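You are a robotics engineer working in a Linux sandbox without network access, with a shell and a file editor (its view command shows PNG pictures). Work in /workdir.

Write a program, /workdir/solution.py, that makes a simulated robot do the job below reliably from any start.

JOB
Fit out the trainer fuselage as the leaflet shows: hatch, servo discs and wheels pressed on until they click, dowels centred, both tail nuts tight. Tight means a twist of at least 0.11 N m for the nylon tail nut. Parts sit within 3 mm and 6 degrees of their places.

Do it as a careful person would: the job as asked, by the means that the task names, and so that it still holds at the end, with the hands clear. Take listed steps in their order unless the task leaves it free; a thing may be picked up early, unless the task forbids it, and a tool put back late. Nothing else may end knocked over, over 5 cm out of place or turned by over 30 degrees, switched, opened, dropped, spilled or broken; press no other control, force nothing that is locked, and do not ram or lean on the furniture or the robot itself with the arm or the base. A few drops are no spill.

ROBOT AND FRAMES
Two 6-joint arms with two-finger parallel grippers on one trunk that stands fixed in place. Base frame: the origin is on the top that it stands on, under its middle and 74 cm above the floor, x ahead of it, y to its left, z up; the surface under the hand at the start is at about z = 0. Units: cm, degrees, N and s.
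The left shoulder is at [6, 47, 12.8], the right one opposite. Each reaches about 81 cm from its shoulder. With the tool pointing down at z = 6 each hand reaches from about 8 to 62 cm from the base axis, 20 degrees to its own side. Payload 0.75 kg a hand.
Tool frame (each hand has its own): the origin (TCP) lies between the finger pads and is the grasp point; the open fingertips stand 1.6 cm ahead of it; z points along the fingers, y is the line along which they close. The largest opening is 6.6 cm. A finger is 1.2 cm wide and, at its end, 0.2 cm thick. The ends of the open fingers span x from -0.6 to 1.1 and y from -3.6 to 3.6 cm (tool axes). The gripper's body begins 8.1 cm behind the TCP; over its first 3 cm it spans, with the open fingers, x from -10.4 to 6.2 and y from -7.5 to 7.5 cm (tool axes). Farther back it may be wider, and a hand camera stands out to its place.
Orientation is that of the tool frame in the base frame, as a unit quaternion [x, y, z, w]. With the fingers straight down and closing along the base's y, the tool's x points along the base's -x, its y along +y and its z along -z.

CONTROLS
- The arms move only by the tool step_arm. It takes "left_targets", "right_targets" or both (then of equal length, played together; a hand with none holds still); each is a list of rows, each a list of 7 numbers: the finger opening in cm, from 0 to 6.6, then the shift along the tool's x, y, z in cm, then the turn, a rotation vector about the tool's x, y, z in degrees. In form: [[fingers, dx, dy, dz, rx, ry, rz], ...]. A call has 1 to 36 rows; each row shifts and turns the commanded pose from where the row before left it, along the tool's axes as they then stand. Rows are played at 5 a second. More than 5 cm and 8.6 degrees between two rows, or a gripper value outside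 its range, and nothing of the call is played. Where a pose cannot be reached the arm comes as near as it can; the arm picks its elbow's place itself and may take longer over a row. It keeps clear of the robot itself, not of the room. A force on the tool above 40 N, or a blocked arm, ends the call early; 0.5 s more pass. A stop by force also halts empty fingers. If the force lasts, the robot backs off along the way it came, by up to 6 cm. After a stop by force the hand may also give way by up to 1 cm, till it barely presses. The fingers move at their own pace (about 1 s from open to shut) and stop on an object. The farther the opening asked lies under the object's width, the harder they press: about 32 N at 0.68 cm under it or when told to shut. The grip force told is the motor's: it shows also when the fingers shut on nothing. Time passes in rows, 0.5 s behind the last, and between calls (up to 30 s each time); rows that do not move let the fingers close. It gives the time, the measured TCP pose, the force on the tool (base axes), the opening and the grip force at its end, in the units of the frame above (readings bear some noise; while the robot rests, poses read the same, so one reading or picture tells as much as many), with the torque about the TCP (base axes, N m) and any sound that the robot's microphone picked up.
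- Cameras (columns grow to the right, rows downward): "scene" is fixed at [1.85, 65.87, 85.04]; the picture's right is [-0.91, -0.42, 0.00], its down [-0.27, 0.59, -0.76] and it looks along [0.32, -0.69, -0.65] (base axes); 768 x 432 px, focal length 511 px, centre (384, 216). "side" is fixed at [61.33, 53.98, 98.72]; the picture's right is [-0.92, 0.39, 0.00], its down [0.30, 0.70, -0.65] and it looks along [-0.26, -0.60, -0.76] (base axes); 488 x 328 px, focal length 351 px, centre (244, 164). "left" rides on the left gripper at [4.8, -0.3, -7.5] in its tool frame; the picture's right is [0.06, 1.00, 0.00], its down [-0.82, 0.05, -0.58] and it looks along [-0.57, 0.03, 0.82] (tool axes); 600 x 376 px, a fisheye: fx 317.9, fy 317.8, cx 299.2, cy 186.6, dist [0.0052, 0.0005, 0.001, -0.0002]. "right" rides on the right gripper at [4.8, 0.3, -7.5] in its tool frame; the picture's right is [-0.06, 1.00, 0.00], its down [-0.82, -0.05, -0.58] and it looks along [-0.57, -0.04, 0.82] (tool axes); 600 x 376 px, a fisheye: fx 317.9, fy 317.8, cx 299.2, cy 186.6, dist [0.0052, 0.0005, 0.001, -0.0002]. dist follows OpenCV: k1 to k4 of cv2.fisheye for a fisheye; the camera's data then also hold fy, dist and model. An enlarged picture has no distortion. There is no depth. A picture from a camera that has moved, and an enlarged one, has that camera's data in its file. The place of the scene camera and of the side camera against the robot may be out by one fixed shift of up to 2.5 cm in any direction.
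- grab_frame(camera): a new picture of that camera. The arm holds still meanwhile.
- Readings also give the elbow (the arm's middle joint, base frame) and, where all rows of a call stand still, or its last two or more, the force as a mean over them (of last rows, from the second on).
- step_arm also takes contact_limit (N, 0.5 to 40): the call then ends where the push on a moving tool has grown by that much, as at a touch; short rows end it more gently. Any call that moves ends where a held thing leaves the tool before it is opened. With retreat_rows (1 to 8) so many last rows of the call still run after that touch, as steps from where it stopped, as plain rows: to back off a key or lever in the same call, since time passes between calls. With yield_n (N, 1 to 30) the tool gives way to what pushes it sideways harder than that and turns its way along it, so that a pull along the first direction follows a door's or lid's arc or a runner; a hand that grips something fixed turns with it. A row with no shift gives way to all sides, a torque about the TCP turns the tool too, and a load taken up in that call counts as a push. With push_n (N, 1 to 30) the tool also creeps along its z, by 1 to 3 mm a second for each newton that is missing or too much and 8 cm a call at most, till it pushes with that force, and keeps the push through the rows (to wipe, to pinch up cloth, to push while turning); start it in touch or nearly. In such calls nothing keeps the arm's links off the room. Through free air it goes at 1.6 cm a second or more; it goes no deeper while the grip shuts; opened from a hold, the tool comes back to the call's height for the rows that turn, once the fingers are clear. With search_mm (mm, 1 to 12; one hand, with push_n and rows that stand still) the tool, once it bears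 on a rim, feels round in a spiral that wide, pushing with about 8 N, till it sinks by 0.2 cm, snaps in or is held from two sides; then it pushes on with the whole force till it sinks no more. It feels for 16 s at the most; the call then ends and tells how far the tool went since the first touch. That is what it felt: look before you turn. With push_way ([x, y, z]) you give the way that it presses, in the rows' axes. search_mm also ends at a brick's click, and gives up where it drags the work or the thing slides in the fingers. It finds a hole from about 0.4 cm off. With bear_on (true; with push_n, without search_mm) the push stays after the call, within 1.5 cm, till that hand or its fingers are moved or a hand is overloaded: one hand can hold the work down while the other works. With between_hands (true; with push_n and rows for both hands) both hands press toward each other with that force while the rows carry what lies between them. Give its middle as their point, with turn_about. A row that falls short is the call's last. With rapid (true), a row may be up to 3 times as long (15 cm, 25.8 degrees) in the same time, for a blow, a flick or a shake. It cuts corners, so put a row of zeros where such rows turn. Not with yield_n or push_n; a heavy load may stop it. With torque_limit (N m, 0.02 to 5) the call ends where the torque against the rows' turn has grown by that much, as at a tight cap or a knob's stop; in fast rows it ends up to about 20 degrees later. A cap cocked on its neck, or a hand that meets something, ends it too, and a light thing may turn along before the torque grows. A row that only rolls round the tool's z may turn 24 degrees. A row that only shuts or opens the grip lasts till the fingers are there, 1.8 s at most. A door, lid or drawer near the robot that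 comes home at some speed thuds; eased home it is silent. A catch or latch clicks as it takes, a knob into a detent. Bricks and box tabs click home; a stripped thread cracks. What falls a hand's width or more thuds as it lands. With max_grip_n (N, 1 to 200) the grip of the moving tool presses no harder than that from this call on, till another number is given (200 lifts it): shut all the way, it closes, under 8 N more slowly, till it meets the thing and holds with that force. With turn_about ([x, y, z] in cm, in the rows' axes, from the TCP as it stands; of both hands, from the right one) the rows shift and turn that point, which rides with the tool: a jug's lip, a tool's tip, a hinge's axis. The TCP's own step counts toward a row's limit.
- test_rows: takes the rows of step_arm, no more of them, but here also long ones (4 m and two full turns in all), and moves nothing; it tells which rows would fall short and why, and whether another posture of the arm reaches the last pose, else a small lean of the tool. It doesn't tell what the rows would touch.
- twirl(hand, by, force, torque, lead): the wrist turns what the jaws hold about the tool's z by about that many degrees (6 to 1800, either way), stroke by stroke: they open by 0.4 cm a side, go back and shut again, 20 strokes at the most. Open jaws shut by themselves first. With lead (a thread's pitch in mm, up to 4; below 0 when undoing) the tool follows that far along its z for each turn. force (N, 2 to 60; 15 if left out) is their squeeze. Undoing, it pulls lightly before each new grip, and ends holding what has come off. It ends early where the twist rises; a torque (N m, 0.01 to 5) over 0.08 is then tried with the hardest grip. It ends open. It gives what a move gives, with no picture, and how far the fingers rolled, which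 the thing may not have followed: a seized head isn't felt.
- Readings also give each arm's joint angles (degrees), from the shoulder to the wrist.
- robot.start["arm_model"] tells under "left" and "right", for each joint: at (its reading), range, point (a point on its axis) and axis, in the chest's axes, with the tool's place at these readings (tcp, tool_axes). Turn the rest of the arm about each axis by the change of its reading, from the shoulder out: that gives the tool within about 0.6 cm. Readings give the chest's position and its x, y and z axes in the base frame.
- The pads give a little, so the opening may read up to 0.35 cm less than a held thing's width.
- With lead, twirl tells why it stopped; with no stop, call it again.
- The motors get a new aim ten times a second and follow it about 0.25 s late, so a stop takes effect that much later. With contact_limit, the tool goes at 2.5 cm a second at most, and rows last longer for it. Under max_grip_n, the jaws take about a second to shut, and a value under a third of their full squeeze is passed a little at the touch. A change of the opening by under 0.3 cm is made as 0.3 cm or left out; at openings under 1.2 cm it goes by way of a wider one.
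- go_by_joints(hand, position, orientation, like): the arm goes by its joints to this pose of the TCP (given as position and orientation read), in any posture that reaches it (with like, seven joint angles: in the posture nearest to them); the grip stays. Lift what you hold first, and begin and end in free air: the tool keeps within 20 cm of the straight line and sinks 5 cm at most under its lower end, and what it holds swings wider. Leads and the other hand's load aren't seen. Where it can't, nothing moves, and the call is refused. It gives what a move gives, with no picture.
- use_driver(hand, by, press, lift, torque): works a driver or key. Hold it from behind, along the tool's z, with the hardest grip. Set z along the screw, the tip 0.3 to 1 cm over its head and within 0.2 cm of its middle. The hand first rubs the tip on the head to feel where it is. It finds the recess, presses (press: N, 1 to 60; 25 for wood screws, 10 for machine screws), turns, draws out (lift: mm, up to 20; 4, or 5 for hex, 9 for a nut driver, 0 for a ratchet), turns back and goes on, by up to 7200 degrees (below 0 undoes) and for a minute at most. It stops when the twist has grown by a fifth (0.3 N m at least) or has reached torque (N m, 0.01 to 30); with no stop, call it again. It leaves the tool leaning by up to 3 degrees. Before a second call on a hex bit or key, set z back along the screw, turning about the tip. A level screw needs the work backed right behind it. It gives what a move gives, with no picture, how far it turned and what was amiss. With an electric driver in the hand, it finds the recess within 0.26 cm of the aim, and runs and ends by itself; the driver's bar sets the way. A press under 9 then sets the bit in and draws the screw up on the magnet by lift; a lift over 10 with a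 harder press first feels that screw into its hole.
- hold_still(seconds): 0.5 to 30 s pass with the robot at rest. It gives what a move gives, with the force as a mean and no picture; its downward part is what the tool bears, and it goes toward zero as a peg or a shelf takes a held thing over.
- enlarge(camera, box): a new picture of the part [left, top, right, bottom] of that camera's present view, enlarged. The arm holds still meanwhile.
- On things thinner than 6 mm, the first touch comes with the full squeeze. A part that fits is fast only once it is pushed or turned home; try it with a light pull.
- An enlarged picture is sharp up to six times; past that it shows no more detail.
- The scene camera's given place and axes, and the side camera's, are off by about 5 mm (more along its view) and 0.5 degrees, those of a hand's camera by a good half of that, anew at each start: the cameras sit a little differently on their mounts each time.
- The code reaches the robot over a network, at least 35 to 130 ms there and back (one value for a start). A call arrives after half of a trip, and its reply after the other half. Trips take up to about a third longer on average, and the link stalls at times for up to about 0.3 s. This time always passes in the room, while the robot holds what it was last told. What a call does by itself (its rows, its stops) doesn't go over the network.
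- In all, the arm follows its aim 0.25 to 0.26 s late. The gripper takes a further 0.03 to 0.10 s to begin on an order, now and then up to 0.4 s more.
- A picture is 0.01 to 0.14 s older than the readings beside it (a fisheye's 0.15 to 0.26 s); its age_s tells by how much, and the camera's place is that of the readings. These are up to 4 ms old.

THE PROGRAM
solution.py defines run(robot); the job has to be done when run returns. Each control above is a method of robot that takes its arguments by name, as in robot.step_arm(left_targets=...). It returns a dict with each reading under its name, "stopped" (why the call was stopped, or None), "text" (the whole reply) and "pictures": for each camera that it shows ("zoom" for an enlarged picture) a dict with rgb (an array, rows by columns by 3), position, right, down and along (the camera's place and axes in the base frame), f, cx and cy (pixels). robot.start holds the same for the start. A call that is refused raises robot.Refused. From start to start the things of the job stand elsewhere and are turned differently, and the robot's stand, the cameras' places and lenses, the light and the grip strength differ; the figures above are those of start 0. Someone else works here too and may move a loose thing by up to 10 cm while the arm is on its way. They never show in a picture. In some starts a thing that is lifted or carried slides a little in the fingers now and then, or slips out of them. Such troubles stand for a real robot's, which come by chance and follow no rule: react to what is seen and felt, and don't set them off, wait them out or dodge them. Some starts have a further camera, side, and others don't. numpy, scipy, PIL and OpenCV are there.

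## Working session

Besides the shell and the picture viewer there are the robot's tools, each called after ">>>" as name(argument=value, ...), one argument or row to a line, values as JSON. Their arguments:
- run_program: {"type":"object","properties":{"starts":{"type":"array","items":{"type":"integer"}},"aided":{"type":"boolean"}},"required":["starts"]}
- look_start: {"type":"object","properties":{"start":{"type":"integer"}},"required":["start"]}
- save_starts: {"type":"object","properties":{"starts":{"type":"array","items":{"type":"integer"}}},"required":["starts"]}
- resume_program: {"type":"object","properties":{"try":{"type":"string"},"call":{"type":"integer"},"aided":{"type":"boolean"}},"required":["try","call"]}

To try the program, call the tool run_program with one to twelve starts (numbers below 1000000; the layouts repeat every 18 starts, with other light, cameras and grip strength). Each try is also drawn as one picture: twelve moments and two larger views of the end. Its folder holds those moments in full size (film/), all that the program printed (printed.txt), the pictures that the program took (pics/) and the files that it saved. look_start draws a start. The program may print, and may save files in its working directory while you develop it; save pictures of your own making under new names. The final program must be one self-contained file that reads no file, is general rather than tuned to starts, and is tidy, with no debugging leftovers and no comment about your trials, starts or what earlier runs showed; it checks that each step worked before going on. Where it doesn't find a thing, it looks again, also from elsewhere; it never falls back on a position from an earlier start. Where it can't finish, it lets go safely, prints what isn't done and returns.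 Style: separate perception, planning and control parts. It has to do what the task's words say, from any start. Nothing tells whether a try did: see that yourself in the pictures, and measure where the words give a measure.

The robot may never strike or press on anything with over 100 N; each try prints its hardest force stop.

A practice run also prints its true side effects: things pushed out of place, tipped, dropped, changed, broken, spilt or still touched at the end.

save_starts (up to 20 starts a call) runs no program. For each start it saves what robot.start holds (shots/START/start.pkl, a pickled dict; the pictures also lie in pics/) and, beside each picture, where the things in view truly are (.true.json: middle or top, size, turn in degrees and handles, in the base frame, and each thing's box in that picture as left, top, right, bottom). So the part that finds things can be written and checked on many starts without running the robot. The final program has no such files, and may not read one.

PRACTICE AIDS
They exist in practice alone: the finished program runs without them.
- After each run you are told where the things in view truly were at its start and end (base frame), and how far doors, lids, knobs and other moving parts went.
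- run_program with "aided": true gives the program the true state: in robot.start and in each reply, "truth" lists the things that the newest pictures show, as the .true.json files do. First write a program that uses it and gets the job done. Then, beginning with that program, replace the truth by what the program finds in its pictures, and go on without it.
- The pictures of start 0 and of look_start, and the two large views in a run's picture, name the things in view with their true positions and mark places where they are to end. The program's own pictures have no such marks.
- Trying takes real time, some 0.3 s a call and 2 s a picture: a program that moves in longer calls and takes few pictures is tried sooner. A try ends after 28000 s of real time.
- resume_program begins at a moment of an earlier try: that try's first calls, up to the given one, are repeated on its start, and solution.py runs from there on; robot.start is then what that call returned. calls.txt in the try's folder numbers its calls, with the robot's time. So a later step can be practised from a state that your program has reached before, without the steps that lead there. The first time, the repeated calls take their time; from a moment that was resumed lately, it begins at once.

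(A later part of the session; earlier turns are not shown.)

```bash
cd /workdir; cat src/52_grips.py src/54_plan.py
```

```text
# ======================================================================================================
# PLANNING: how parts are held and where they go
# ======================================================================================================
MAX_OPENING, NUT_OPENING = 6.6, 2.7


class Grip:
    """A pose of the tool in a part's frame. The fingertips go `depth` past the point; they close along the part's y
    turned by `yaw`, and the tool is tilted about that line. `cost` tells how much less sure the hold is."""

    def __init__(self, point, yaw, tilt, width, depth=0.0, cost=0.0, aside=0.3):
        self.tool = pose(point) @ spin("z", yaw) @ spin("y", 180 - tilt) @ shift(-aside, 0, depth - 1.6)
        self.width, self.cost = width, cost + (tilt / 45) ** 2
        self.open, self.loose = min(MAX_OPENING, width + 1.6), min(MAX_OPENING, max(width + 0.7, 1.3))


def upright_grips(point, yaw, width, steepest=45, cost=0.0):
    """Grips from above, either way round, with the lowest corner of the fingertips at the point's height."""
    return [Grip(point + 0.5 * abs(np.sin(np.radians(tilt))) * UP, yaw + turn, tilt, width, cost=cost)
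            for turn in (0, 180) for tilt in np.arange(-steepest, steepest + 1, 7.5)]


def tailplane_grips():
    """Across the chord, near either tip."""
    return [Grip((x, side * y, 0.3), yaw, tilt, width, depth, cost + 0.75 - depth)
            for x, y, width, cost in ((-0.62, 9.5, 5.95, 0), (-0.75, 11, 5.7, 0.5)) for side in (1, -1) for yaw in (90, 270)
            for tilt in (-30, -15, 0, 15, 30) for depth in (0.75, 0.15)]


def fin_grips():
    """By its faces, low or high; or, with less of a hold, by its edges near the top or by an end of its foot."""
    return (upright_grips((-0.5, 0, 4.0), 0, 0.52, 60) + upright_grips((-1.8, 0, 7.5), 0, 0.52, 60, 0.5)
            + upright_grips((-1.9, 0, 8.4), 90, 4.9, 52.5, 5)
            + [Grip((0, side * 3.3, 0.3), 90 + turn, side * way * tilt, 4.0, 0, 6)
               for side in (1, -1) for turn, way in ((0, -1), (180, 1)) for tilt in (22.5, 30, 37.5, 45, 52.5)])


def nut_grip(tilt):
    """The lowest corner of the fingertips stays just above the nut's foot, and passes it the more the tool leans."""
    sine, cosine = np.sin(np.radians(tilt)), np.cos(np.radians(tilt))
    return Grip((0.5 * sine * abs(sine), 0, 0.75), 0, tilt, 1.8, (0.52 - 0.5 * abs(sine)) / cosine)


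GRIPS = {
    TANK: upright_grips((0, 0, 2.4), 0, 4.0),
    HATCH: upright_grips((0, 0, 1.15), 0, 1.6) + upright_grips((0, 0, 1.15), 90, 3.4, 37.5, 0.3),
    PACK: upright_grips((0, 0, 1.9), 90, 3.0),
    RECEIVER: upright_grips((0, 0, 1.0), 90, 2.8),
    SERVO: upright_grips((0, 0, 2.75), 90, 2.0),
    DISC: upright_grips((0, 0, 0.15), 0, 2.4, 30),
    DOWEL: [Grip((0, 5.2, 0), 270, tilt, 0.6, 0.5) for tilt in range(0, 61, 10)],
    TAILPLANE: tailplane_grips(),
    FIN: fin_grips(),
    NUT: [nut_grip(tilt) for tilt in range(-60, 61, 5)],
    WHEEL: [Grip((0, 0, 0), 90, tilt, 2 * WHEEL_RADIUS, 0.8, aside=0.5) for tilt in (-24, -16, *range(-10, 11, 2), 16, 24)],
}


DRAG_GRIPS = [Grip((0, 6, 0.6), yaw, tilt, 0) for yaw in range(0, 360, 20) for tilt in range(-30, 31, 10)]


def likenesses(kind):
    """The turns of a round part after which it is as it was."""
    if kind in (DOWEL, WHEEL):
        return np.array([spin("z", flip) @ spin("y", roll) for flip in (0, 180) for roll in range(-72, 73, 3 if kind is WHEEL else 72)])
    return np.array([spin("z", turn) for turn in range(0, 360, 360 if kind.period else 15)])


class Gate:
    """A narrow place that a part enters when it is `before` short of its seat. It finds its way in if its `points`
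    come within `capture` of their places; with a `pivot` it can only be swung about that."""

    def __init__(self, before, capture, points=((0, 0, 0),), pivot=None):
        self.before, self.capture, self.points, self.pivot = before, capture, np.array(points, float), pivot


class Seat:
    """A part's place. It goes in along `way` through its gates, is in the open from `clear` before it, and may have
    to be pressed till it clicks. Where there is no room for the hand, it is let go `short` of its place and shoved."""

    def __init__(self, name, kind, position, gates, clear, way=-UP, clicks=False, short=0.0):
        self.name, self.kind, self.pose, self.way = name, kind, pose(position), np.array(way, float)
        self.gates, self.depth, self.clear, self.clicks, self.short = gates, gates[0].before, clear, clicks, short

    @classmethod
    def spot(cls, kind, where):
        """A place to put a part down for a while."""
        seat = cls("spot", kind, (0, 0, 0), [Gate(0, 0.4)], 2.5)
        seat.pose = where
        return seat

    def before(self, distance):
        return pose(-distance * self.way)

    def shortfall(self, where):
        """How far a part at this pose has yet to go along the way, and how far it is off to the side."""
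        apart = apply(self.pose, self.kind.centre) - apply(where, self.kind.centre)
        return apart @ self.way, np.linalg.norm(np.cross(apart, self.way))

    def holds(self, where):
        """Whether a part at this pose is at least partly in."""
        short, aside = self.shortfall(where)
        return short < self.depth - 0.2 and aside < 0.35


def ends(x, y):
    return (x, y, 0), (-x, -y, 0)


SERVO_SEAT, DOWEL_TIP = TRAY - FLANGE, [(0, -DOWEL_HALF_LENGTH, 0)]
SEATS = [
    Seat("tank", TANK, (-6.85, 0, BAY_FLOOR), [Gate(0.7, 0.3, ends(4, 0))], 5.8),
    Seat("hatch", HATCH, (-6.25, 0, RIM - 0.48), [Gate(0.48, 0.15, ends(5, 0))], 2.5, clicks=True),
    Seat("battery pack", PACK, (POCKETS[0][0], 0, 9.6), [Gate(1.8, 0.2, ends(0, 2.5))], 4.3),
    Seat("receiver", RECEIVER, (POCKETS[1][0], 0, 10.6), [Gate(0.8, 0.13, ends(0, 2))], 3.3),
    *[Seat(f"servo {n}", SERVO, (POCKETS[n + 1][0], 0, SERVO_SEAT), [Gate(FLANGE, 0.13, ends(0, 2))], 5.0) for n in (1, 2, 3)],
    *[Seat(f"servo disc {n}", DISC, (POCKETS[n + 1][0], SHAFT_Y, SERVO_SEAT + 3.8), [Gate(0.4, 0.1)], 2.0, clicks=True)
      for n in (1, 2, 3)],
    *[Seat(f"{name} dowel", DOWEL, (x, 0, DOWEL_HEIGHT),
           [Gate(DOWEL_HALF_LENGTH + 4, 0.11, DOWEL_TIP), Gate(DOWEL_HALF_LENGTH - 3.6, 0.11, DOWEL_TIP, (0, 1.6, 0))], 11.5, (0, -1, 0))
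      for name, x in zip(("front", "rear"), DOWEL_HOLES)],
    Seat("tailplane", TAILPLANE, (STUD_X, 0, TAIL_SEAT), [Gate(STUD_TOP - TAIL_SEAT, 0.13, ends(0, STUD_Y))], 3.8),
    Seat("fin", FIN, (STUD_X, 0, TAIL_SEAT + 0.6), [Gate(STUD_TOP - TAIL_SEAT - 0.6, 0.13, ends(0, STUD_Y))], 3.2),
    *[Seat(f"{name} tail nut", NUT, (STUD_X, side * STUD_Y, TAIL_SEAT + 1), [Gate(STUD_TOP - TAIL_SEAT - 1, 0.11)], 2.8, short=0.35)
      for name, side in zip(SIDES, (1, -1))],
    *[Seat(f"{name} wheel", WHEEL, (AXLE_X, side * (COLLAR_Y + WHEEL_HALF_WIDTH), AXLE_Z),
           [Gate(AXLE_END - COLLAR_Y, 0.13, [(0, -side * WHEEL_HALF_WIDTH, 0)])], clear, (0, -side, 0), clicks=True, short=short)
      for name, side, clear, short in (("right", -1, 2.7, 1.2), ("left", 1, 3.8, 0))],
]


class Aims:
    """Small offsets at which a gate may truly lie; each try that fails makes those near it less likely."""

    def __init__(self, seat, gate, count=300):
        self.way, self.gate, entry = seat.way, gate, seat.before(gate.before) @ seat.pose
        self.points, across = apply(entry, gate.points), 1 - np.abs(seat.way)
        if gate.pivot is None:
            centre, spread = self.points.mean(0), np.r_[0.11 * across, np.radians(0.9) * seat.way * (len(self.points) > 1)]
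        else:
            centre, spread = apply(entry, gate.pivot), np.r_[0, 0, 0, np.radians(1.2) * across]
        twists = np.vstack([np.zeros(6), RANDOM.normal(size=(count, 6)) * spread])
        self.offsets = [pose(centre) @ twist_pose(twist) @ pose(-centre) for twist in twists]
        self.places, self.chances = np.array([apply(offset, self.points) for offset in self.offsets]), np.ones(count + 1)

    def reach(self, places):
        apart = np.linalg.norm(np.cross(self.places - places[..., None, :, :], self.way), axis=-1).max(-1)
        return 1 / (1 + (apart / self.gate.capture) ** 4)

    def best(self):
        return self.offsets[np.argmax(self.reach(self.places) @ self.chances) if self.chances.min() < 1 else 0]

    def rule_out(self, offset):
        self.chances *= 1 - 0.85 * self.reach(apply(offset, self.points))


# ======================================================================================================
# PLANNING: grasps, views and routes
# ======================================================================================================
PARKED = {"left": np.array([0, -28, 104, 0, 100, 0.0]), "right": np.array([15, -28, 104, 0, 100, 0.0])}
SKINS = {kind: skin(kind.solids, 0.4 + kind.radius / 15) for kind in KIT}


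class Trouble(Exception):
    """Something did not go as planned."""


class Plan:
    """A hand and a grip, with the poses that the part is deemed to have where it lies and where it goes."""

    def __init__(self, cost, side, grip, thing, lying, seat, seated):
        self.cost, self.side, self.grip = cost, side, grip
        self.thing, self.lying, self.seat, self.seated = thing, lying, seat, seated

    def pick(self, back=0.0):
        return self.lying @ self.grip.tool @ shift(z=-back)

    def put(self):
        return self.seated @ self.grip.tool


def approach_distance(kind, grip):
    """How far the tool has to draw back for its fingertips to be well clear of the part."""
    points = apply(inverse(grip.tool), SKINS[kind][:, :3])
    return 1.6 - points[np.abs(points[:, 0]) < 2, 2].min() + 2.5


class Planner:
    def __init__(self, calibration, scene):
        self.calibration, self.scene = calibration, scene

    def room(self, without=None, more=(), table=0.0):
        """Everything in the way, with the robot's mast and the feet of its arms; the table may be deemed lower."""
        robot = [rod(5.8, "z", (0, 0), (0, 9), "black", sides=12), rod(2.6, "z", (0, 0), (0, 110), "black", sides=8)]
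        robot += [rod(radius, "z", arm.shoulder[:2], (0, top), "black", sides=12)
                  for arm in self.calibration.arms.values() for radius, top in ((11, 2.5), (7.5, 15))]
        return Room(placed(BENCH[:1], shift(z=table)) + BENCH[1:] + FUSELAGE.solids + self.scene.solids(without) + list(more)
                    + placed(robot, inverse(self.calibration.fuselage)))

    def slack(self, side, tools):
        """Degrees left to the joints' limits; the elbow's nearness to the end wall counts as such a limit."""
        arm, joints = self.calibration.arms[side], self.calibration.joints(side, tools)
        way, raised = np.radians(joints[..., 0] - heading(self.calibration.fuselage)), np.radians(joints[..., 1])
        reach = np.minimum(*[(30 * np.sin(raised) + ahead * np.cos(raised)) * np.cos(way) for ahead in (0, 6)])
        room = apply(inverse(self.calibration.fuselage), arm.shoulder)[0] + reach - 2 * np.abs(np.sin(way)) - 4.2 - END_WALL
        return np.fmin(arm.slack(joints), 3 + 8 * (room - 0.3))

    def costs(self, room, stations, openings, least):
        """For each hand the cost of each row of tool poses, by their nearness to joint limits and to things."""
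        slack = {side: self.slack(side, stations).min(-1) for side in SIDES}
        gaps = np.full(len(stations), -1.0)
        for index in np.nonzero(np.maximum(*slack.values()) > 3)[0]:
            gaps[index] = 1.0
            for tool in stations[index]:
                if gaps[index] > least:
                    gaps[index] = room.hand_gap(tool, openings[index], gaps[index])
        tightness = np.where(gaps > least, 3 * (1 - gaps) ** 3, np.inf)
        return {side: tightness + np.where(s > 3, (np.maximum(28 - s, 0) / 11) ** 2, np.inf) for side, s in slack.items()}

    def grip_costs(self, kind, where, room, stations, opening, least):
        """For each hand and grip, the cost and the best of the poses that the part may be deemed to have."""
        poses, grips = where @ likenesses(kind), GRIPS[kind]
        tools = np.array([stations(like @ grip.tool, grip) for grip in grips for like in poses])
        costs = self.costs(room, tools, np.repeat([opening(grip) for grip in grips], len(poses)), least)
        steep = np.degrees(np.arccos(np.clip(-tools[:, 0, 2, 2], -1, 1))) / 90
        costs = {side: (cost + steep ** 2).reshape(len(grips), -1) for side, cost in costs.items()}
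        return {side: (cost.min(1), poses[cost.argmin(1)]) for side, cost in costs.items()}

    def pick_costs(self, thing):
        backs = {grip: approach_distance(thing.kind, grip) for grip in GRIPS[thing.kind]}
        stations = lambda tool, grip: [tool, tool @ shift(z=-1.5), tool @ shift(z=-backs[grip]), shift(z=3) @ tool]
        return self.grip_costs(thing.kind, thing.pose, self.room(thing, table=-0.8), stations, lambda grip: grip.open, 0.1)

    def seat_costs(self, seat):
        stations = lambda tool, grip: [*(seat.before(before) @ tool for before in (seat.short, seat.depth, seat.clear)),
                                       seat.before(seat.short) @ tool @ shift(z=-2.5)]
        return self.grip_costs(seat.kind, seat.pose, self.room(table=-0.8), stations, lambda grip: grip.loose, -0.12)

    @staticmethod
    def join(thing, picks, seat, seats):
        """The best way to take a thing to a seat with one grip."""
        plans = [Plan(picks[side][0][n] + seats[side][0][n] + grip.cost, side, grip, thing, picks[side][1][n], seat, seats[side][1][n])
                 for side in SIDES for n, grip in enumerate(GRIPS[thing.kind])]
        return min(plans, key=lambda plan: plan.cost)

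    def choose(self, things, seat):
        """The best plan for one of these things; it may take the thing to a spot on the table for a new grip first."""
        seats, picks = self.seat_costs(seat), {thing: self.pick_costs(thing) for thing in things}
        best = min((self.join(thing, picks[thing], seat, seats) for thing in things), key=lambda plan: plan.cost)
        if best.cost > 9 and not seat.kind.stand:
            thing = min(things, key=lambda t: min(cost.min() for cost, _ in picks[t].values()))
            best = self.relay(thing, seat, best.cost - 3) or best
        return best if np.isfinite(best.cost) else None

    def relay(self, thing, seat, least=np.inf):
        """A plan to move a thing to a spot from which it is easily taken to its seat."""
        picks, seats, best = self.pick_costs(thing), self.seat_costs(seat), None
        enough = 2.5 + sum(min(cost.min() for cost, _ in costs.values()) for costs in (picks, seats))
        for spot in self.free_spots(thing, 30):
            first = self.join(thing, picks, spot, self.seat_costs(spot))
            if first.cost < least:
                there = Thing(thing.kind, spot.pose)
                total = first.cost + self.join(there, self.pick_costs(there), seat, seats).cost
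                if total < least:
                    best, least = first, total
            if least < enough:
                break
        return best

    def covered(self, seat):
        """The loose things that will be hard to get at once a seat above them is filled."""
        roof = Room(placed(seat.kind.solids, shift(z=-seat.pose[2, 3]) @ seat.pose))
        return [thing for thing in self.scene.loose
                if thing.kind is not seat.kind and roof.gap(moved_balls(thing.pose, SKINS[thing.kind]), 6) < 6]

    def free_spots(self, thing, count):
        room, spots = self.room(thing, table=-9), []
        for number, (x, y, turn) in enumerate(RANDOM.uniform((-35, 11, -70), (10, 32, 70), (20 * count, 3))):
            spot, gap = Seat.spot(thing.kind, shift(x, y) @ spin("z", turn)), 3 if number < 10 * count else 1.5
            if len(spots) < count and room.gap(moved_balls(spot.pose, SKINS[thing.kind]), gap) >= gap:
                spots.append(spot)
        return spots

    def drag(self, thing):
        """The first and last poses of the right hand for drawing the tailplane's near end to midway between wall and tail."""
        amiss = END_WALL + 10.3 - apply(thing.pose, (0, 9.5, 0))[0]
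        move = np.array([np.clip(0.76 * amiss, -2.6, 2.6), 0, 0] if abs(amiss) > 0.8 else [0, 2.6, 0])
        tools = np.array([pose(-move / 2) @ thing.pose @ grip.tool for grip in DRAG_GRIPS])
        stations = np.array([[tool, pose(move) @ tool, shift(z=3) @ tool] for tool in tools])
        cost = self.costs(self.room(thing), stations, np.zeros(len(tools)), 0.2)["right"] + [grip.cost for grip in DRAG_GRIPS]
        if not np.isfinite(cost.min()):
            raise Trouble("it lies where no hand can get at it")
        return stations[cost.argmin(), :2]

    def swing(self, nut, seat):
        """The hand, its tool poses along the widest clockwise stroke that there is room for round a nut, and which of
        these is best to come in by."""
        room, best = self.room(nut), (0, None, None)
        for side, grip in itertools.product(SIDES, GRIPS[NUT]):
            tools = np.array([shift(z=0.1) @ seat.pose @ spin("z", -yaw) @ grip.tool for yaw in range(0, 360, 5)])
            free = [slack > 4 and room.hand_gap(tool, NUT_OPENING, 0.3) > 0.2 for tool, slack in zip(tools, self.slack(side, tools))]
            for first in np.nonzero(free)[0]:
                count = min(np.argmin(np.roll(free, -first)), 25)
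                if count - grip.cost > best[0]:
                    best = count - grip.cost, side, np.roll(tools, -first, 0)[:count]
        _, side, tools = best
        if best[0] < 4:
            raise Trouble("there is no room to turn it")
        ease = [min(slack / 20, room.hand_gap(tool, NUT_OPENING, 1)) for tool, slack in zip(tools, self.slack(side, tools @ shift(z=-2.5)))]
        return side, tools, np.argmax(ease)

    def view(self, point, distance, sides=SIDES):
        """A hand and a tool pose whose camera looks down on a point."""
        room, options = self.room(), []
        for side in sides:
            outward = point - apply(inverse(self.calibration.fuselage), self.calibration.arms[side].shoulder)
            for swing, tilt, share in itertools.product((0, -45, 45, -90, 90), range(-10, 51, 10), (1, 0.8)):
                turn = spin("z", np.degrees(np.arctan2(outward[1], outward[0])) + swing) @ spin("y", 180 - tilt)
                tool = pose(point) @ turn @ shift(-4.8, 0, 7.5 - share * distance)
                slack = self.slack(side, tool)
                if slack > 5:
                    options.append(((tilt / 30) ** 2 + abs(swing) / 90 + 4 * (1 - share) + 5 / slack, side, tool))
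        for _, side, tool in sorted(options, key=lambda option: option[0]):
            if self.gap(room, side, self.calibration.joints(side, tool), hand_balls(MAX_OPENING), 2.5) >= 2.5:
                return side, tool
        raise Trouble("no view of that place")

    def gap(self, room, side, joints, balls, most):
        links = self.calibration.links(side, joints)
        most = room.gap(moved_balls(links[-1], balls), most)
        return room.gap(arm_balls(links), room.gap(moved_balls(links[-1], BODY_BALLS), most))

    def freest(self, side, start, moves, balls, without=None):
        """The first of these straight moves that takes the hand no nearer to things, or else the best of them."""
        room, ranks = self.room(without), []
        now = min(self.gap(room, side, self.calibration.joints(side, start), balls, 1) - 0.1, 0.6)
        for goal in moves:
            path = self.calibration.joints(side, np.array([blend(start, goal, share) for share in (0.3, 0.6, 1)]))
            if self.calibration.arms[side].slack(path).min() > -4:
                ranks.append((min(self.gap(room, side, joints, balls, now) for joints in path), goal))
                if ranks[-1][0] >= now:
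                    return goal
        return max(ranks, key=lambda rank: rank[0], default=(0, start))[1]

    def lift(self, side, tool, balls, thing):
        return self.freest(side, tool, [shift(z=height) @ tool for height in (3.5, 2.5, 1.5)], balls, thing)

    def withdrawal(self, side, tool, balls, distance):
        moves = [move for share in (1, 0.6, 0.3) for move in (tool @ shift(z=-share * distance), shift(z=share * distance) @ tool)]
        return self.freest(side, tool, moves, balls)

    def route(self, side, start, goal, balls, without=None):
        """Joint readings from start to goal by a few corners; the margin to things grows from both ends."""
        room, arm = self.room(without), self.calibration.arms[side]
        ends = [(joints, self.gap(room, side, joints, balls, 3)) for joints in (start, goal)]

        def free(first, last, margin):
            count = int(arm.sweep(first, last) / 1.2) + 2
            for joints in np.linspace(first, last, count)[np.argsort(np.arange(count) * 0.618 % 1)]:
                wanted = min(margin, *(gap - 0.15 + 0.08 * margin * arm.sweep(joints, end) for end, gap in ends))
                if self.gap(room, side, joints, balls, wanted) < wanted - 1e-6:
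                    return False
            return True

        def branches(path, margin):
            end = path[-1]
            moves = [np.array([0, -lift, fold * lift, 0, (1 - fold) * lift * level, 0])
                     for lift in (5, 10, 17, 25, 35) for fold, level in ((0, 0), (0.5, 0), (0, 1))]
            moves += list(RANDOM.normal((0, -12, 0, 0, 0, 0), (9, 8, 12, 8, 12, 12), (70, 6)) * np.linspace(1, 0.2, 70)[:, None])
            found = (path + [end + move] for move in moves
                     if arm.slack(end + move) > min(3, arm.slack(end)) and free(end, end + move, margin))
            return list(itertools.islice(found, 12))

        trees = [[start]], [[goal]]
        for margin, afresh in ((2.5, True), (1.5, True), (0.8, True), (0.3, True), (0.3, False), (0.3, False)):
            if afresh and free(start, goal, margin):
                return [start, goal]
            trees = [tree[:1] + [longer for path in (tree[:1] if afresh else tree[-3:]) for longer in branches(path, margin)]
                     for tree in trees]
            pairs = sorted(itertools.product(*trees), key=lambda p: sum(map(arm.sweep, p[0] + p[1][::-1], p[0][1:] + p[1][::-1])))
            for first, last in pairs[::1 + len(pairs) // 300]:
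                if free(first[-1], last[-1], margin):
                    return first + last[::-1]
        raise Trouble("no free route")
```

```bash
cd /workdir; cat src/60_hand.py src/50_room.py
```

```text
# ======================================================================================================
# CONTROL: one arm. Its soft joints sag, and trail their aims by an amount that depends on the way they last went.
# ======================================================================================================
def signs(values):
    return np.where(values > 0, 1, -1)


class Hand:
    SOFTNESS = np.array([0.68, 0.26, 0.24, 1.1, 0.45, 2.8])  # degrees for a newton metre

    def __init__(self, robot, calibration, side):
        self.robot, self.calibration, self.side, self.arm = robot, calibration, side, calibration.arms[side]
        self.ways, self.bias, self.fingers = np.zeros(6), np.zeros(6), MAX_OPENING
        self.load, self.hold, self.span, self.sounds = None, None, 0.0, ""
        self.read(robot.start)
        self.send(self.joints)

    def read(self, reply):
        self.reply, self.joints = reply, self.arm.solve(read_pose(reply, self.side))
        self.opening = reply[self.side + "_gripper_width"]
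        self.sounds += str(reply.get("heard") or "")
        if reply.get("stopped"):
            self.command = read_pose(reply, self.side)
        if self.load and self.opening < self.span - min(0.8, 0.6 * self.span):
            self.load.pose, self.load = self.tool @ self.hold, None
            raise Trouble("it slipped out of the fingers")
        if reply.get("stopped"):
            raise Trouble(reply["stopped"])

    @property
    def tool(self):
        return self.calibration.tool(self.side, self.joints)

    def balls(self, opening=None):
        fingers = hand_balls(self.opening if opening is None else opening)
        return np.vstack([fingers, moved_balls(self.hold, SKINS[self.load.kind])]) if self.load else fingers

    def lag(self, joints, ways):
        upper, fore, hand = np.sin(np.radians([joints[1] + self.arm.bend, joints[1] + joints[2], joints[1] + joints[2] + joints[4]]))
        sag = np.array([0, 0.8 * upper + 0.65 * fore + 0.15 * hand, 0.52 * fore + 0.35 * hand, 0, 0.2 * hand, 0])
        return sag + self.bias - ways * np.array([0.34, 0.17 + 0.47 * abs(sag[1]), 0.45, 0.15, 0.15, 0.2])

    def send(self, joints):
        """Has the joints go straight to these readings, which is the most exact way to make a short move."""
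        self.command = self.arm.tool(joints - self.lag(joints, self.ways))
        self.read(self.robot.go_by_joints(hand=self.side, position=self.command[:3, 3].tolist(), like=self.reply[self.side + "_joint angles"],
                                          orientation=Rotation.from_matrix(self.command[:3, :3]).as_quat().tolist()))

    def play(self, poses, **options):
        """Sends poses (as the robot reads them) in rows."""
        rows = []
        for goal in poses:
            start = self.command
            count = int(max(np.linalg.norm(goal[:3, 3] - start[:3, 3]) / 4.8, angle_between(start, goal) / 8.3)) + 1
            for n in range(1, count + 1):
                step, self.command = inverse(self.command) @ blend(start, goal, n / count), blend(start, goal, n / count)
                rows.append([float(v) for v in (self.fingers, *step[:3, 3], *np.degrees(turn_vector(step)))])
        for first in range(0, len(rows), 36):
            self.read(self.robot.step_arm(**{self.side + "_targets": rows[first:first + 36]}, **options))
            if "out of reach" in self.reply["text"]:
                self.command = read_pose(self.reply, self.side)
                raise Trouble("out of reach")

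    def follow(self, path, opening=None, **options):
        """Has the joints themselves follow a path of readings and come to rest; the fingers may be set first."""
        poses, self.fingers = ([], self.fingers) if opening is None else ([self.command], opening)
        for before, after in zip(path, path[1:]):
            self.ways = np.where(np.abs(after - before) > 0.02, signs(after - before), self.ways)
            poses.append(self.arm.tool(after - self.lag(after, self.ways)))
        self.play(poses + poses[-1:], **options)

    def travel(self, corners):
        """Goes by way of corners in joint space, slowly near both ends."""
        marks = np.r_[0, np.cumsum([self.arm.sweep(*pair) for pair in zip(corners, corners[1:])])]
        stops = [0.0]
        while stops[-1] < marks[-1]:
            stops.append(stops[-1] + min(3.6, 1.2 + 0.5 * stops[-1], 0.7 + 0.35 * (marks[-1] - stops[-1])))
        stops = np.array(stops) * marks[-1] / max(stops[-1], 1e-9)
        self.follow(np.array([np.interp(stops, marks, joint) for joint in np.transpose(corners)]).T)

    def line(self, start, goal, step):
        count = int(max(np.linalg.norm(goal[:3, 3] - start[:3, 3]), angle_between(start, goal) / 4) / step) + 1
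        path = self.calibration.joints(self.side, np.array([blend(start, goal, n / count) for n in range(count + 1)]))
        if np.isnan(path).any():
            raise Trouble("out of reach")
        return path

    def slide(self, goal, step=1.0):
        """Moves the tool in a straight line through free air."""
        self.follow(self.line(self.tool, goal, step))

    def stroke(self, start, goal, step=0.4, **options):
        """Goes on from where the tool has homed in, perhaps into touch."""
        self.follow(self.line(start, goal, step), **options)

    def miss(self, goal, point):
        return apply(self.tool, point) - apply(goal, point)

    def creep(self, goal, way, before, trust=0.5, run_up=1.6):
        """One step of an approach along `way` on which each joint keeps turning one way; `trust` is how much of the
        step's error is put down to the joints' lag. With none, the joints take up their places for the approach."""
        back = min(before, 0.25 + (before - 0.25) * (run_up - 0.25) / 1.35) if before > 0.25 else before
        onward, end, *backs = self.calibration.joints(self.side, np.array([pose(d * way) @ goal for d in (0.2, 0, -back, -back / 2)]))
        near = next((joints for joints in backs if self.arm.slack(joints) > -4), end)
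        ways, start = signs(onward - end), self.joints
        aim = near if before < 0.3 else end - ways * np.maximum(ways * (end - near), 0.4 * before)
        if np.isnan(aim + onward).any():
            raise Trouble("out of reach")
        self.ways = ways if trust or before < 0.3 else signs(aim - start)
        self.send(aim)
        if before > 0:
            told = (self.ways * (self.joints - start) > 0.08) | (self.ways * (aim - self.joints) > 0)
            self.bias = np.clip(self.bias + (trust or 0.7) * told * (self.joints - aim), -1.5, 1.5)

    def push(self, goal, point, forces):
        """Aims so far beyond a pose that the tool, held there at one of its points, pushes with these forces in turn."""
        joints, turn = self.calibration.joints(self.side, goal), self.calibration.fuselage[:3, :3]
        forces, at = np.asarray(forces) @ turn.T, apply(self.arm.tool(joints), point)
        torques = np.c_[forces, np.cross(at, forces)] @ np.degrees(self.arm.twists(joints)) / 100
        self.play([self.arm.tool(joints - self.lag(joints, self.ways) + self.SOFTNESS * torque) for torque in torques])

    def wiggle(self, goal, point, way, force):
        """Pushes along `way` while nudging the tool round and round, so that friction does not keep it from giving way."""
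        first = unit(np.cross(way, [1, 0, 0]))
        turns, sizes = np.radians(np.arange(11) * 72), np.array([0, 2, 4, 4, 4, 4, 4, 3, 1.5, 0, 0])
        nudges = sizes[:, None] * (np.outer(np.cos(turns), first) + np.outer(np.sin(turns), np.cross(way, first)))
        self.ways = np.zeros(6)
        self.push(goal, point, np.outer(np.minimum(1, 0.4 + 0.2 * np.arange(11)), force * way) + nudges)

    def set_fingers(self, opening, **options):
        self.fingers = float(np.clip(opening, 0, MAX_OPENING))
        self.play([self.command], **options)

    def picture(self, box):
        reply = self.robot.enlarge(camera=self.side, box=box)
        self.sounds += str(reply.get("heard") or "")
        return reply["pictures"]["zoom"]

    def clicked(self):
        return "snap" in self.sounds or "click" in self.sounds


# ======================================================================================================
# PLANNING: room to move
# ======================================================================================================
def skin(solids, spacing, margin=0.0):
    """Balls (x, y, z, radius) spread over the surface of solids."""
    points = []
    for solid in solids:
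        for corners in solid.points[ConvexHull(solid.points).simplices]:
            n = int(1.5 * np.linalg.norm(corners - np.roll(corners, 1, 0), axis=1).max() / spacing) + 1
            points.append(np.array([(i, j, n - i - j) for i in range(n + 1) for j in range(n + 1 - i)]) @ corners / n)
    points = np.vstack(points)
    points = points[np.argsort(-np.linalg.norm(points - points.mean(0), axis=1))]
    points = points[np.unique(np.floor(points / spacing), axis=0, return_index=True)[1]]
    return np.c_[points, np.full(len(points), margin)]


def moved_balls(matrix, balls):
    return np.c_[apply(matrix, balls[:, :3]), balls[:, 3]]


FINGER_BALLS = np.vstack([skin(finger_shape(0)[:1], 0.55), skin(finger_shape(0)[1:2], 1.2)])
FINGER_BALLS[:, 3] = 0.03 * (1.6 - FINGER_BALLS[:, 2])
BODY_BALLS = skin(gripper_shape(), 1.5, 0.4)


def hand_balls(opening):
    finger = FINGER_BALLS + [0, opening / 2, 0, 0]
    return np.vstack([finger, finger * [1, -1, 1, 1]])


def arm_balls(links):
    """The upper arm and the forearm, from the frames of the joints."""
    shoulder, elbow, wrist = links[[1, 2, 4], :3, 3]
    knuckle = shoulder + links[1, :3, 2] * (links[1, :3, 2] @ (elbow - shoulder))
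    housing = [point + side * links[1, :3, 1] for point in (knuckle, elbow) for side in (2, -2)]
    return np.c_[np.vstack([np.linspace(shoulder, knuckle, 7)[3:], housing, np.linspace(elbow, wrist, 8)]), np.full(16, 4.2)]


class Room:
    """Solids to keep clear of."""

    def __init__(self, solids):
        self.solids = [solid.prepare() for solid in solids]
        self.low = np.array([solid.points.min(0) for solid in self.solids])
        self.high = np.array([solid.points.max(0) for solid in self.solids])

    def gap(self, balls, most):
        """The least distance between balls and solids, as far as it is less than `most`."""
        points, radii = balls[:, :3], balls[:, 3]
        low, high = (points - radii[:, None]).min(0), (points + radii[:, None]).max(0)
        apart = np.linalg.norm(np.maximum(np.maximum(self.low - high, low - self.high), 0), axis=1)
        for index in np.argsort(apart):
            if apart[index] >= max(most, 1e-6):
                break
            beyond = np.maximum(self.low[index] - points, points - self.high[index])
            boxed = np.maximum(beyond, 0)
            boxed = np.sqrt(np.einsum("ij,ij->i", boxed, boxed))
            near = np.nonzero(boxed - radii < max(most, 1e-6))[0]
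            if len(near):
                planes = self.solids[index].planes
                distance = (points[near] @ planes[:, :3].T + planes[:, 3]).max(1)
                most = min(most, (np.where(boxed[near] > 0, np.maximum(distance, boxed[near]), distance) - radii[near]).min())
        return most

    def hand_gap(self, tool, opening, most):
        return self.gap(moved_balls(tool, BODY_BALLS), self.gap(moved_balls(tool, hand_balls(opening)), most))
```

```bash
cd /workdir; cat src/70_job.py
```

```text
# ======================================================================================================
# THE JOB
# ======================================================================================================
WIDE, CLOSE = [95, 0, 505, 10], [100, 0, 500, 200]
FUSELAGE_VIEWS = [("right", (-25, 2, 10)), ("right", (-50, 0, 10)), ("left", (-6, 2, 10))]
TABLE_VIEWS = [(14, -9), (15, 12), (14, 27), (-6, 22), (-26, 22), (-46, 21), (-65, 14), (-66, -2)]
APPROACH = ((1.5, 0), (0.8, 1), (0.2, 0.7))


class Job:
    def __init__(self, robot):
        self.robot, self.calibration, self.scene = robot, Calibration(robot.start), Scene()
        self.planner = Planner(self.calibration, self.scene)
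        self.hands = {side: Hand(robot, self.calibration, side) for side in SIDES}

    # ---- moving and looking
    def go(self, hand, joints, opening=None):
        hand.fingers = hand.fingers if opening is None else opening
        balls = hand.balls() if opening is None else np.vstack([hand.balls(), hand.balls(opening)])
        hand.travel(self.planner.route(hand.side, hand.joints, joints, balls, hand.load))

    def park(self, hand):
        if np.abs(hand.joints - PARKED[hand.side]).max() > 5:
            self.go(hand, PARKED[hand.side])

    def move(self, hand, tool, opening=None):
        """Takes a tool to a pose, after sending the other arm home."""
        self.park(next(other for other in self.hands.values() if other is not hand))
        joints = self.calibration.joints(hand.side, tool)
        if np.isnan(joints).any():
            raise Trouble("out of reach")
        self.go(hand, joints, opening)

    def look(self, hand, box):
        return Sight(self.calibration, hand.side, hand.picture(box), hand.opening)

    def look_at(self, point, sides=SIDES, distance=38):
        side, tool = self.planner.view(np.array(point, float), distance, sides)
        self.move(self.hands[side], tool, MAX_OPENING)
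        return self.look(self.hands[side], WIDE)

    # ---- finding things
    def survey(self):
        picture = Picture(self.robot.start["pictures"]["scene"])
        colouring = Colouring(picture, inverse(self.calibration.fuselage) @ picture.camera)
        self.calibration.move_fuselage(notice_fuselage(colouring, (24, 15, 20)))
        sights = []
        for side, point in FUSELAGE_VIEWS:
            sight = self.look_at(point, [side], 34)
            sight.fix_on_fingers()
            if not sights:
                self.calibration.move_fuselage(notice_fuselage(sight.colouring(), (9, 6, 4), sight.hand()))
            if not sight.fix_on_fuselage():
                raise Trouble("the fuselage was not found")
            sights.append(sight)
        sights = []
        for x, y in TABLE_VIEWS:
            sights.append(self.look_at((x, y, 0), ["left" if x > -15 else "right"]))
            sights[-1].fix_on_fuselage()
        for thing in self.scene.adopt([thing for sight in sights for thing in sight.candidates(KIT)]):
            self.scene.stands += placed(thing.kind.stand, thing.pose)

    def update_from(self, sight):
        """Forgets the loose things that a picture should show and doesn't, and takes in the missing ones that it shows."""
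        sight.fix_on_fuselage(self.scene.solids())
        for thing in list(self.scene.loose):
            if sight.shows(thing):
                seen = sight.measure(thing, thing.leeway(0.2, 2), self.scene.solids(thing))
                if seen.quality < 0.5:
                    self.scene.loose.remove(thing)
        self.scene.adopt(sight.candidates([kind for kind in KIT if self.scene.missing(kind)]))

    def search(self, kind, last):
        """Looks for a missing thing: first where it was last, then farther and farther from there."""
        for x, y in [last, *sorted(TABLE_VIEWS, key=lambda view: np.linalg.norm(view - last))]:
            self.update_from(self.look_at((x, y, 0)))
            if not self.scene.missing(kind):
                return

    def locate(self, hand, thing):
        """Measures from close by where a thing lies."""
        seen = self.look(hand, CLOSE).measure(thing, thing.leeway(0.4, 4), self.scene.solids(thing))
        if seen.quality < 0.52:
            raise Trouble("it is not where it was")
        thing.pose = seen.pose

    # ---- picking up
    def take(self, hand, plan):
        thing, grip = plan.thing, plan.grip
        back = approach_distance(thing.kind, grip)
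        self.move(hand, plan.pick(back), grip.open)
        thing.pose = plan.lying
        self.locate(hand, thing)
        plan.lying = thing.pose
        way = plan.pick()[:3, 2]
        for before, trust in APPROACH:
            hand.creep(plan.pick(back - 2.2), way, before, trust)
        if back > 4:
            hand.stroke(plan.pick(back - 2), plan.pick(1.2), 0.7)
        hand.creep(plan.pick(0.6), way, 0.05, 0.6)
        hand.creep(plan.pick(), way, 0)
        hand.set_fingers(0)
        print(thing.kind.name, "grip miss", hand.miss(plan.pick(), (0.3, 0, 1.6)), "width", hand.opening - grip.width, "tilt", 180 - lean(hand.tool), hand.side, hand.reply[hand.side + "_finger_force"])  # DBG
        if abs(hand.opening - grip.width + 0.15) > 0.4 or hand.opening < 0.15:
            raise Trouble("the fingers missed it")
        hand.load, hand.hold, hand.span = thing, inverse(hand.tool) @ thing.pose, hand.opening

    def check_hold(self, hand):
        """Measures how the load sits in the fingers; gives the picture."""
        sight, kind, others = self.look(hand, CLOSE), hand.load.kind, self.scene.solids(hand.load)
        tip = shift(0.3, 0, 1.2)
        held = sight.measure_held(kind, hand.hold, doubt(0.15, 2.5, tip), others)
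        if held.quality < 0.85:
            slid = sight.measure_held(kind, hand.hold, doubt([0.5, 0.1, 0.5], [2.5, 8, 2.5], tip), others)
            held = slid if slid.quality > held.quality + 0.06 else held
        if held.quality < 0.5:
            raise Trouble("it is not in the hand as it was")
        hand.hold, sight.carried = held.pose, placed(kind.solids, held.pose)
        return sight

    def draw_out(self, thing):
        """Draws the tailplane along under the fingertips, to where the hand has room to grip it."""
        hand = self.hands["right"]
        self.move(hand, shift(z=3) @ self.planner.drag(thing)[0], 3)
        self.locate(hand, thing)
        start, goal = self.planner.drag(thing)
        self.move(hand, shift(z=3) @ start, 0)
        for before, trust in APPROACH:
            hand.creep(shift(z=0.3) @ start, -UP, before, trust)
        for share in (0, 0.25, 0.5, 0.75, 1):
            force = 3 * (share > 0) * unit(goal[:3, 3] - start[:3, 3]) - 7 * UP
            hand.push(blend(start, goal, share), (0.3, 0, 1.6), [force, force])
            print("drag", hand.miss(blend(start, goal, share), (0.3, 0, 1.6)), hand.reply["right_force"])  # DBG
        hand.slide(shift(z=3) @ hand.tool)
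        print("dragged from", thing.centre, heading(thing.pose))  # DBG
        self.scene.loose.remove(thing)
        self.search(thing.kind, thing.centre[:2])
        print("dragged to", self.scene.loose[-1].centre, heading(self.scene.loose[-1].pose))  # DBG

    # ---- putting in
    def take_bearings(self, hand):
        self.check_hold(hand).fix_on_fuselage(self.scene.solids(hand.load))

    def enter(self, hand, plan, gate):
        """Finds the way through a gate; gives the offset at which it was found."""
        seat, aims, way = plan.seat, Aims(plan.seat, gate), plan.seat.way
        entry, points = seat.before(gate.before) @ plan.seated, apply(inverse(plan.seated) @ seat.pose, gate.points)
        tool = lambda: offset @ entry @ inverse(hand.hold)
        tip = lambda: apply(hand.hold, points.mean(0))
        misses = lambda: hand.miss(tool(), apply(hand.hold, points))
        for attempt in range(8):
            offset = aims.best()
            for _ in range(3):
                for before, trust in ((1.6, 0), (1.1, 1), (0.65, 0.7)):
                    hand.creep(tool(), way, before, trust, seat.clear - gate.before)
                self.take_bearings(hand)
                hand.creep(tool(), way, 0.25)
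                if np.linalg.norm(np.cross(misses().mean(0), way)) < 0.8 * gate.capture:
                    break
            hand.creep(tool(), way, -0.15)
            tried = hand.tool @ hand.hold @ inverse(entry)
            print(seat.name, "try", attempt, "miss", misses().mean(0))  # DBG
            if gate.before < 0.6:
                if not seat.clicks or self.press(hand, seat.before(-gate.before) @ tool(), tip(), way):
                    return offset
            else:
                hand.creep(tool(), way, -0.55)
                for last in (False, True):
                    if min(misses() @ way) > 0.3:
                        self.take_bearings(hand)
                    if min(misses() @ way) > 0.3:
                        return offset
                    if not last:
                        hand.wiggle(seat.before(-misses().mean(0) @ way) @ tool(), tip(), way, 7)
                        hand.creep(tool(), way, -0.7)
                        print("wiggled", misses().mean(0))  # DBG
            aims.rule_out(tried)
        raise Trouble("it does not go in")

    @staticmethod
    def press(hand, goal, point, way):
        """Pushes harder and harder till a click is heard, and lets up again."""
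        for force in (10, 18, 26):
            if not hand.clicked():
                hand.wiggle(goal, point, way, force)
                print("press", force, hand.miss(goal, point), hand.sounds)  # DBG
        hand.push(goal, point, np.outer([6, 0, 0], way))
        return hand.clicked()

    def insert(self, hand, plan):
        """Takes the load through those gates of its seat that still lie ahead of it, and home."""
        seat, offset, hand.sounds = plan.seat, np.eye(4), ""
        tool = lambda before: offset @ seat.before(before) @ plan.seated @ inverse(hand.hold)
        short = lambda: -hand.miss(tool(0), hand.hold[:3, 3]) @ seat.way
        if not seat.holds(hand.tool @ hand.hold):
            self.move(hand, tool(seat.clear))
        self.take_bearings(hand)
        for gate, onward in zip(seat.gates, [gate.before + 1.8 for gate in seat.gates[1:]] + [seat.short]):
            if short() > gate.before - 0.2 or gate.before < 0.6:
                offset = self.enter(hand, plan, gate)
            for _ in range(8):
                now = short()
                if now < onward + 0.15 or gate.before < 0.6:
                    break
                goal = max(now - 1.5, onward - 0.05)
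                hand.stroke(tool(now), tool(goal))
                if short() > goal + 0.3:
                    hand.wiggle(tool(short()), hand.hold[:3, 3], seat.way, 7)
                    print("stuck", now, goal, short())  # DBG
                if short() > now - 0.1:
                    break
        if seat.kind is DOWEL and seat in SEATS:
            for _ in range(4):
                self.take_bearings(hand)
                if abs(short()) < 0.08:
                    break
                hand.creep(tool(-0.5 * short()), np.sign(short()) * seat.way, 0)
        print(seat.name, "short", short(), hand.sounds)  # DBG
        if seat.clicks and seat.depth > 1 and not seat.short:
            self.press(hand, tool(0), hand.hold[:3, 3], seat.way)
        self.let_go(hand, plan)

    def let_go(self, hand, plan):
        thing, seat = hand.load, plan.seat
        thing.pose, hand.load = hand.tool @ hand.hold, None
        hand.set_fingers(plan.grip.loose)
        if seat.kind is WHEEL and seat.clicks and not hand.clicked():
            self.shove(hand, plan)
        self.back_off(hand, approach_distance(seat.kind, plan.grip))

    def shove(self, hand, plan):
        """Pushes a wheel home along its axle with the edges of the half open fingers."""
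        seat, wheel, fingers = plan.seat, Room(placed(WHEEL.solids, plan.seated)), hand_balls(4.5)
        edge = next(d for d in np.arange(0.8, 4, 0.05) if wheel.gap(moved_balls(seat.before(d) @ plan.put(), fingers), 1) > 0)
        tool = lambda before: seat.before(edge + before) @ plan.put()
        short = seat.shortfall(plan.thing.pose)[0]
        hand.slide(tool(short + 0.2), 0.4)
        hand.set_fingers(4.5)
        print("shove from", hand.miss(tool(0), (0.3, 0, 0.8)), hand.opening)  # DBG
        hand.stroke(tool(short + 0.2), tool(0.1), 0.25)
        print("shoved", edge, short, hand.miss(tool(0), (0.3, 0, 0.8)), hand.sounds)  # DBG
        self.press(hand, tool(0), (0.5, 0, 0.8), seat.way)
        plan.thing.pose = plan.seated
        hand.slide(tool(0.7), 0.4)

    def back_off(self, hand, distance):
        hand.slide(self.planner.withdrawal(hand.side, hand.tool, hand.balls(), distance))

    def inspect(self, hand, plan):
        """Whether the part that was just let go is seen to sit in its place."""
        thing, seat, sight = plan.thing, plan.seat, self.look(hand, CLOSE)
        sight.fix_on_fuselage(self.scene.solids())
        seen = sight.measure(thing, doubt(0.2, 2.5, pose(thing.centre)), self.scene.solids(thing))
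        short, aside = seat.shortfall(seen.pose)
        print(seat.name, "seen", seen.quality, "short", short, "aside", aside, "angle", angle_between(seen.pose, plan.seated))  # DBG
        if seen.quality < 0.45:
            raise Trouble("it is not where it was put")
        thing.pose = seen.pose
        if seat.clicks:
            return hand.clicked() and np.hypot(short, aside) < 0.5
        return aside < 0.3 and abs(short - seat.short) < 0.3

    def put_back(self, hand, plan):
        """Draws the load out of its seat and lays it where it came from."""
        short, aside = plan.seat.shortfall(hand.tool @ hand.hold)
        if short < plan.seat.clear and aside < 1.5:
            hand.slide(plan.seat.before(plan.seat.clear - short) @ hand.tool, 0.5)
        spot = Seat.spot(plan.thing.kind, plan.lying)
        self.insert(hand, Plan(0, plan.side, plan.grip, plan.thing, plan.lying, spot, plan.lying))

    # ---- tightening
    def tighten(self, nut, seat):
        """Turns a nut stroke by stroke till it stops the hand twice running; tells whether it is then seen to be down."""
        side, tools, entry = self.planner.swing(nut, seat)
        hand, stops = self.hands[side], 0
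        self.move(hand, tools[entry] @ shift(z=-2.5), NUT_OPENING)
        self.look(hand, CLOSE).fix_on_fuselage(self.scene.solids())
        for before, trust in (*APPROACH, (0, 0.5)):
            hand.creep(tools[entry], tools[entry][:3, 2], before, trust)
        marks = np.linspace(0, len(tools) - 1, int(len(tools) / 1.5) + 2)
        path = np.array([np.interp(marks, np.arange(len(tools)), joint) for joint in self.calibration.joints(side, tools).T]).T
        reached = lambda: np.linalg.norm(path - hand.joints, axis=1).argmin()
        print(seat.name, "swing", len(tools), entry, tools[0][:3, 2], tools[-1][:3, 2])  # DBG
        for stroke in range(800 // (len(tools) - 3)):
            hand.follow(path[reached()::-1], NUT_OPENING)
            if stroke and not stops:
                hand.bias = np.clip(hand.bias + 0.5 * (hand.joints - path[0]), -1.5, 1.5)
            miss = hand.miss(tools[0], (0.3, 0, 1.2)) @ tools[0][:3, :3]  # DBG
            try:
                hand.follow(path, 0, torque_limit=0.16)
                stops = 0
            except Trouble:
                stops += 1
            print("stroke", stroke, miss, reached(), "of", len(path), hand.opening, -hand.reply[side + "_moment"][2], hand.reply["stopped"] or "", hand.sounds)  # DBG
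            if stops > 2:
                break
        hand.set_fingers(NUT_OPENING)
        self.back_off(hand, 3)
        sight = self.look(hand, CLOSE)
        sight.fix_on_fuselage(self.scene.solids())
        seen = sight.measure(nut, doubt(0.2, 1, pose(nut.centre)), self.scene.solids(nut))
        print(seat.name, "strokes", stroke, "seen", seen.quality, seen.pose[:3, 3] - seat.pose[:3, 3])  # DBG
        return stops > 2

    # ---- the steps
    def next_plan(self, seat):
        """The next move that brings a part nearer to this seat."""
        if self.scene.missing(seat.kind):
            self.search(seat.kind, seat.pose[:2, 3] + (0, 15))
        things = [thing for thing in self.scene.loose if thing.kind is seat.kind]
        if not things:
            raise Trouble("it was not found")
        covered = [thing for thing in self.planner.covered(seat) if thing.kind is NUT] if seat.kind is TAILPLANE else []
        plan = covered and self.planner.relay(covered[0], SEATS[15])
        return plan or self.planner.choose([thing for thing in things if seat.holds(thing.pose)] or things, seat)

    def carry_out(self, plan):
        hand = self.hands[plan.side]
        self.take(hand, plan)
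        if not plan.seat.holds(plan.lying):
            hand.slide(self.planner.lift(hand.side, hand.tool, hand.balls(), plan.thing))
            self.check_hold(hand)
        self.insert(hand, plan)
        return self.inspect(hand, plan)

    def recover(self, plan):
        """Frees the hand after a trouble, and finds the part again."""
        hand = self.hands[plan.side]
        if hand.load and not plan.seat.holds(plan.lying):
            try:
                self.put_back(hand, plan)
            except Trouble as trouble:
                print("TROUBLE in putting back", trouble)  # DBG
        if hand.load or hand.fingers == 0:
            if hand.load:
                hand.load.pose, hand.load = hand.tool @ hand.hold, None
            hand.set_fingers(hand.opening + 1.3)
            self.back_off(hand, 4)
        self.scene.loose.remove(plan.thing)
        self.search(plan.thing.kind, plan.thing.centre[:2])

    def fit_part(self, seat):
        """Fits a part in its seat, in a limited number of moves."""
        for _ in range(9):
            plan = self.next_plan(seat)
            if plan is None and seat.kind is TAILPLANE:
                self.draw_out(next(thing for thing in self.scene.loose if thing.kind is TAILPLANE))
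                continue
            if plan is None:
                raise Trouble("no grip reaches both the part and its place")
            try:
                if self.carry_out(plan) and plan.seat is seat:
                    self.scene.loose.remove(plan.thing)
                    self.scene.fitted.append(plan.thing)
                    return plan.thing
                if plan.seat is seat:  # DBG
                    print(seat.name, "NOT SEATED")  # DBG
            except Trouble as trouble:
                print(seat.name, "TROUBLE", trouble, "at", plan.thing.centre, "from", apply(plan.lying, plan.thing.kind.centre))  # DBG
                self.recover(plan)
        raise Trouble("it would not go into its place")

    def do_step(self, seat):
        thing = self.fit_part(seat)
        if seat.kind is NUT and not self.tighten(thing, seat):
            raise Trouble("it did not come tight")


def run(robot):
    job = Job(robot)
    job.survey()
    for seat in SEATS:
        try:
            job.do_step(seat)
        except Trouble as trouble:
            print(seat.name, "FAILED", trouble)
    for hand in job.hands.values():
        job.park(hand)
```

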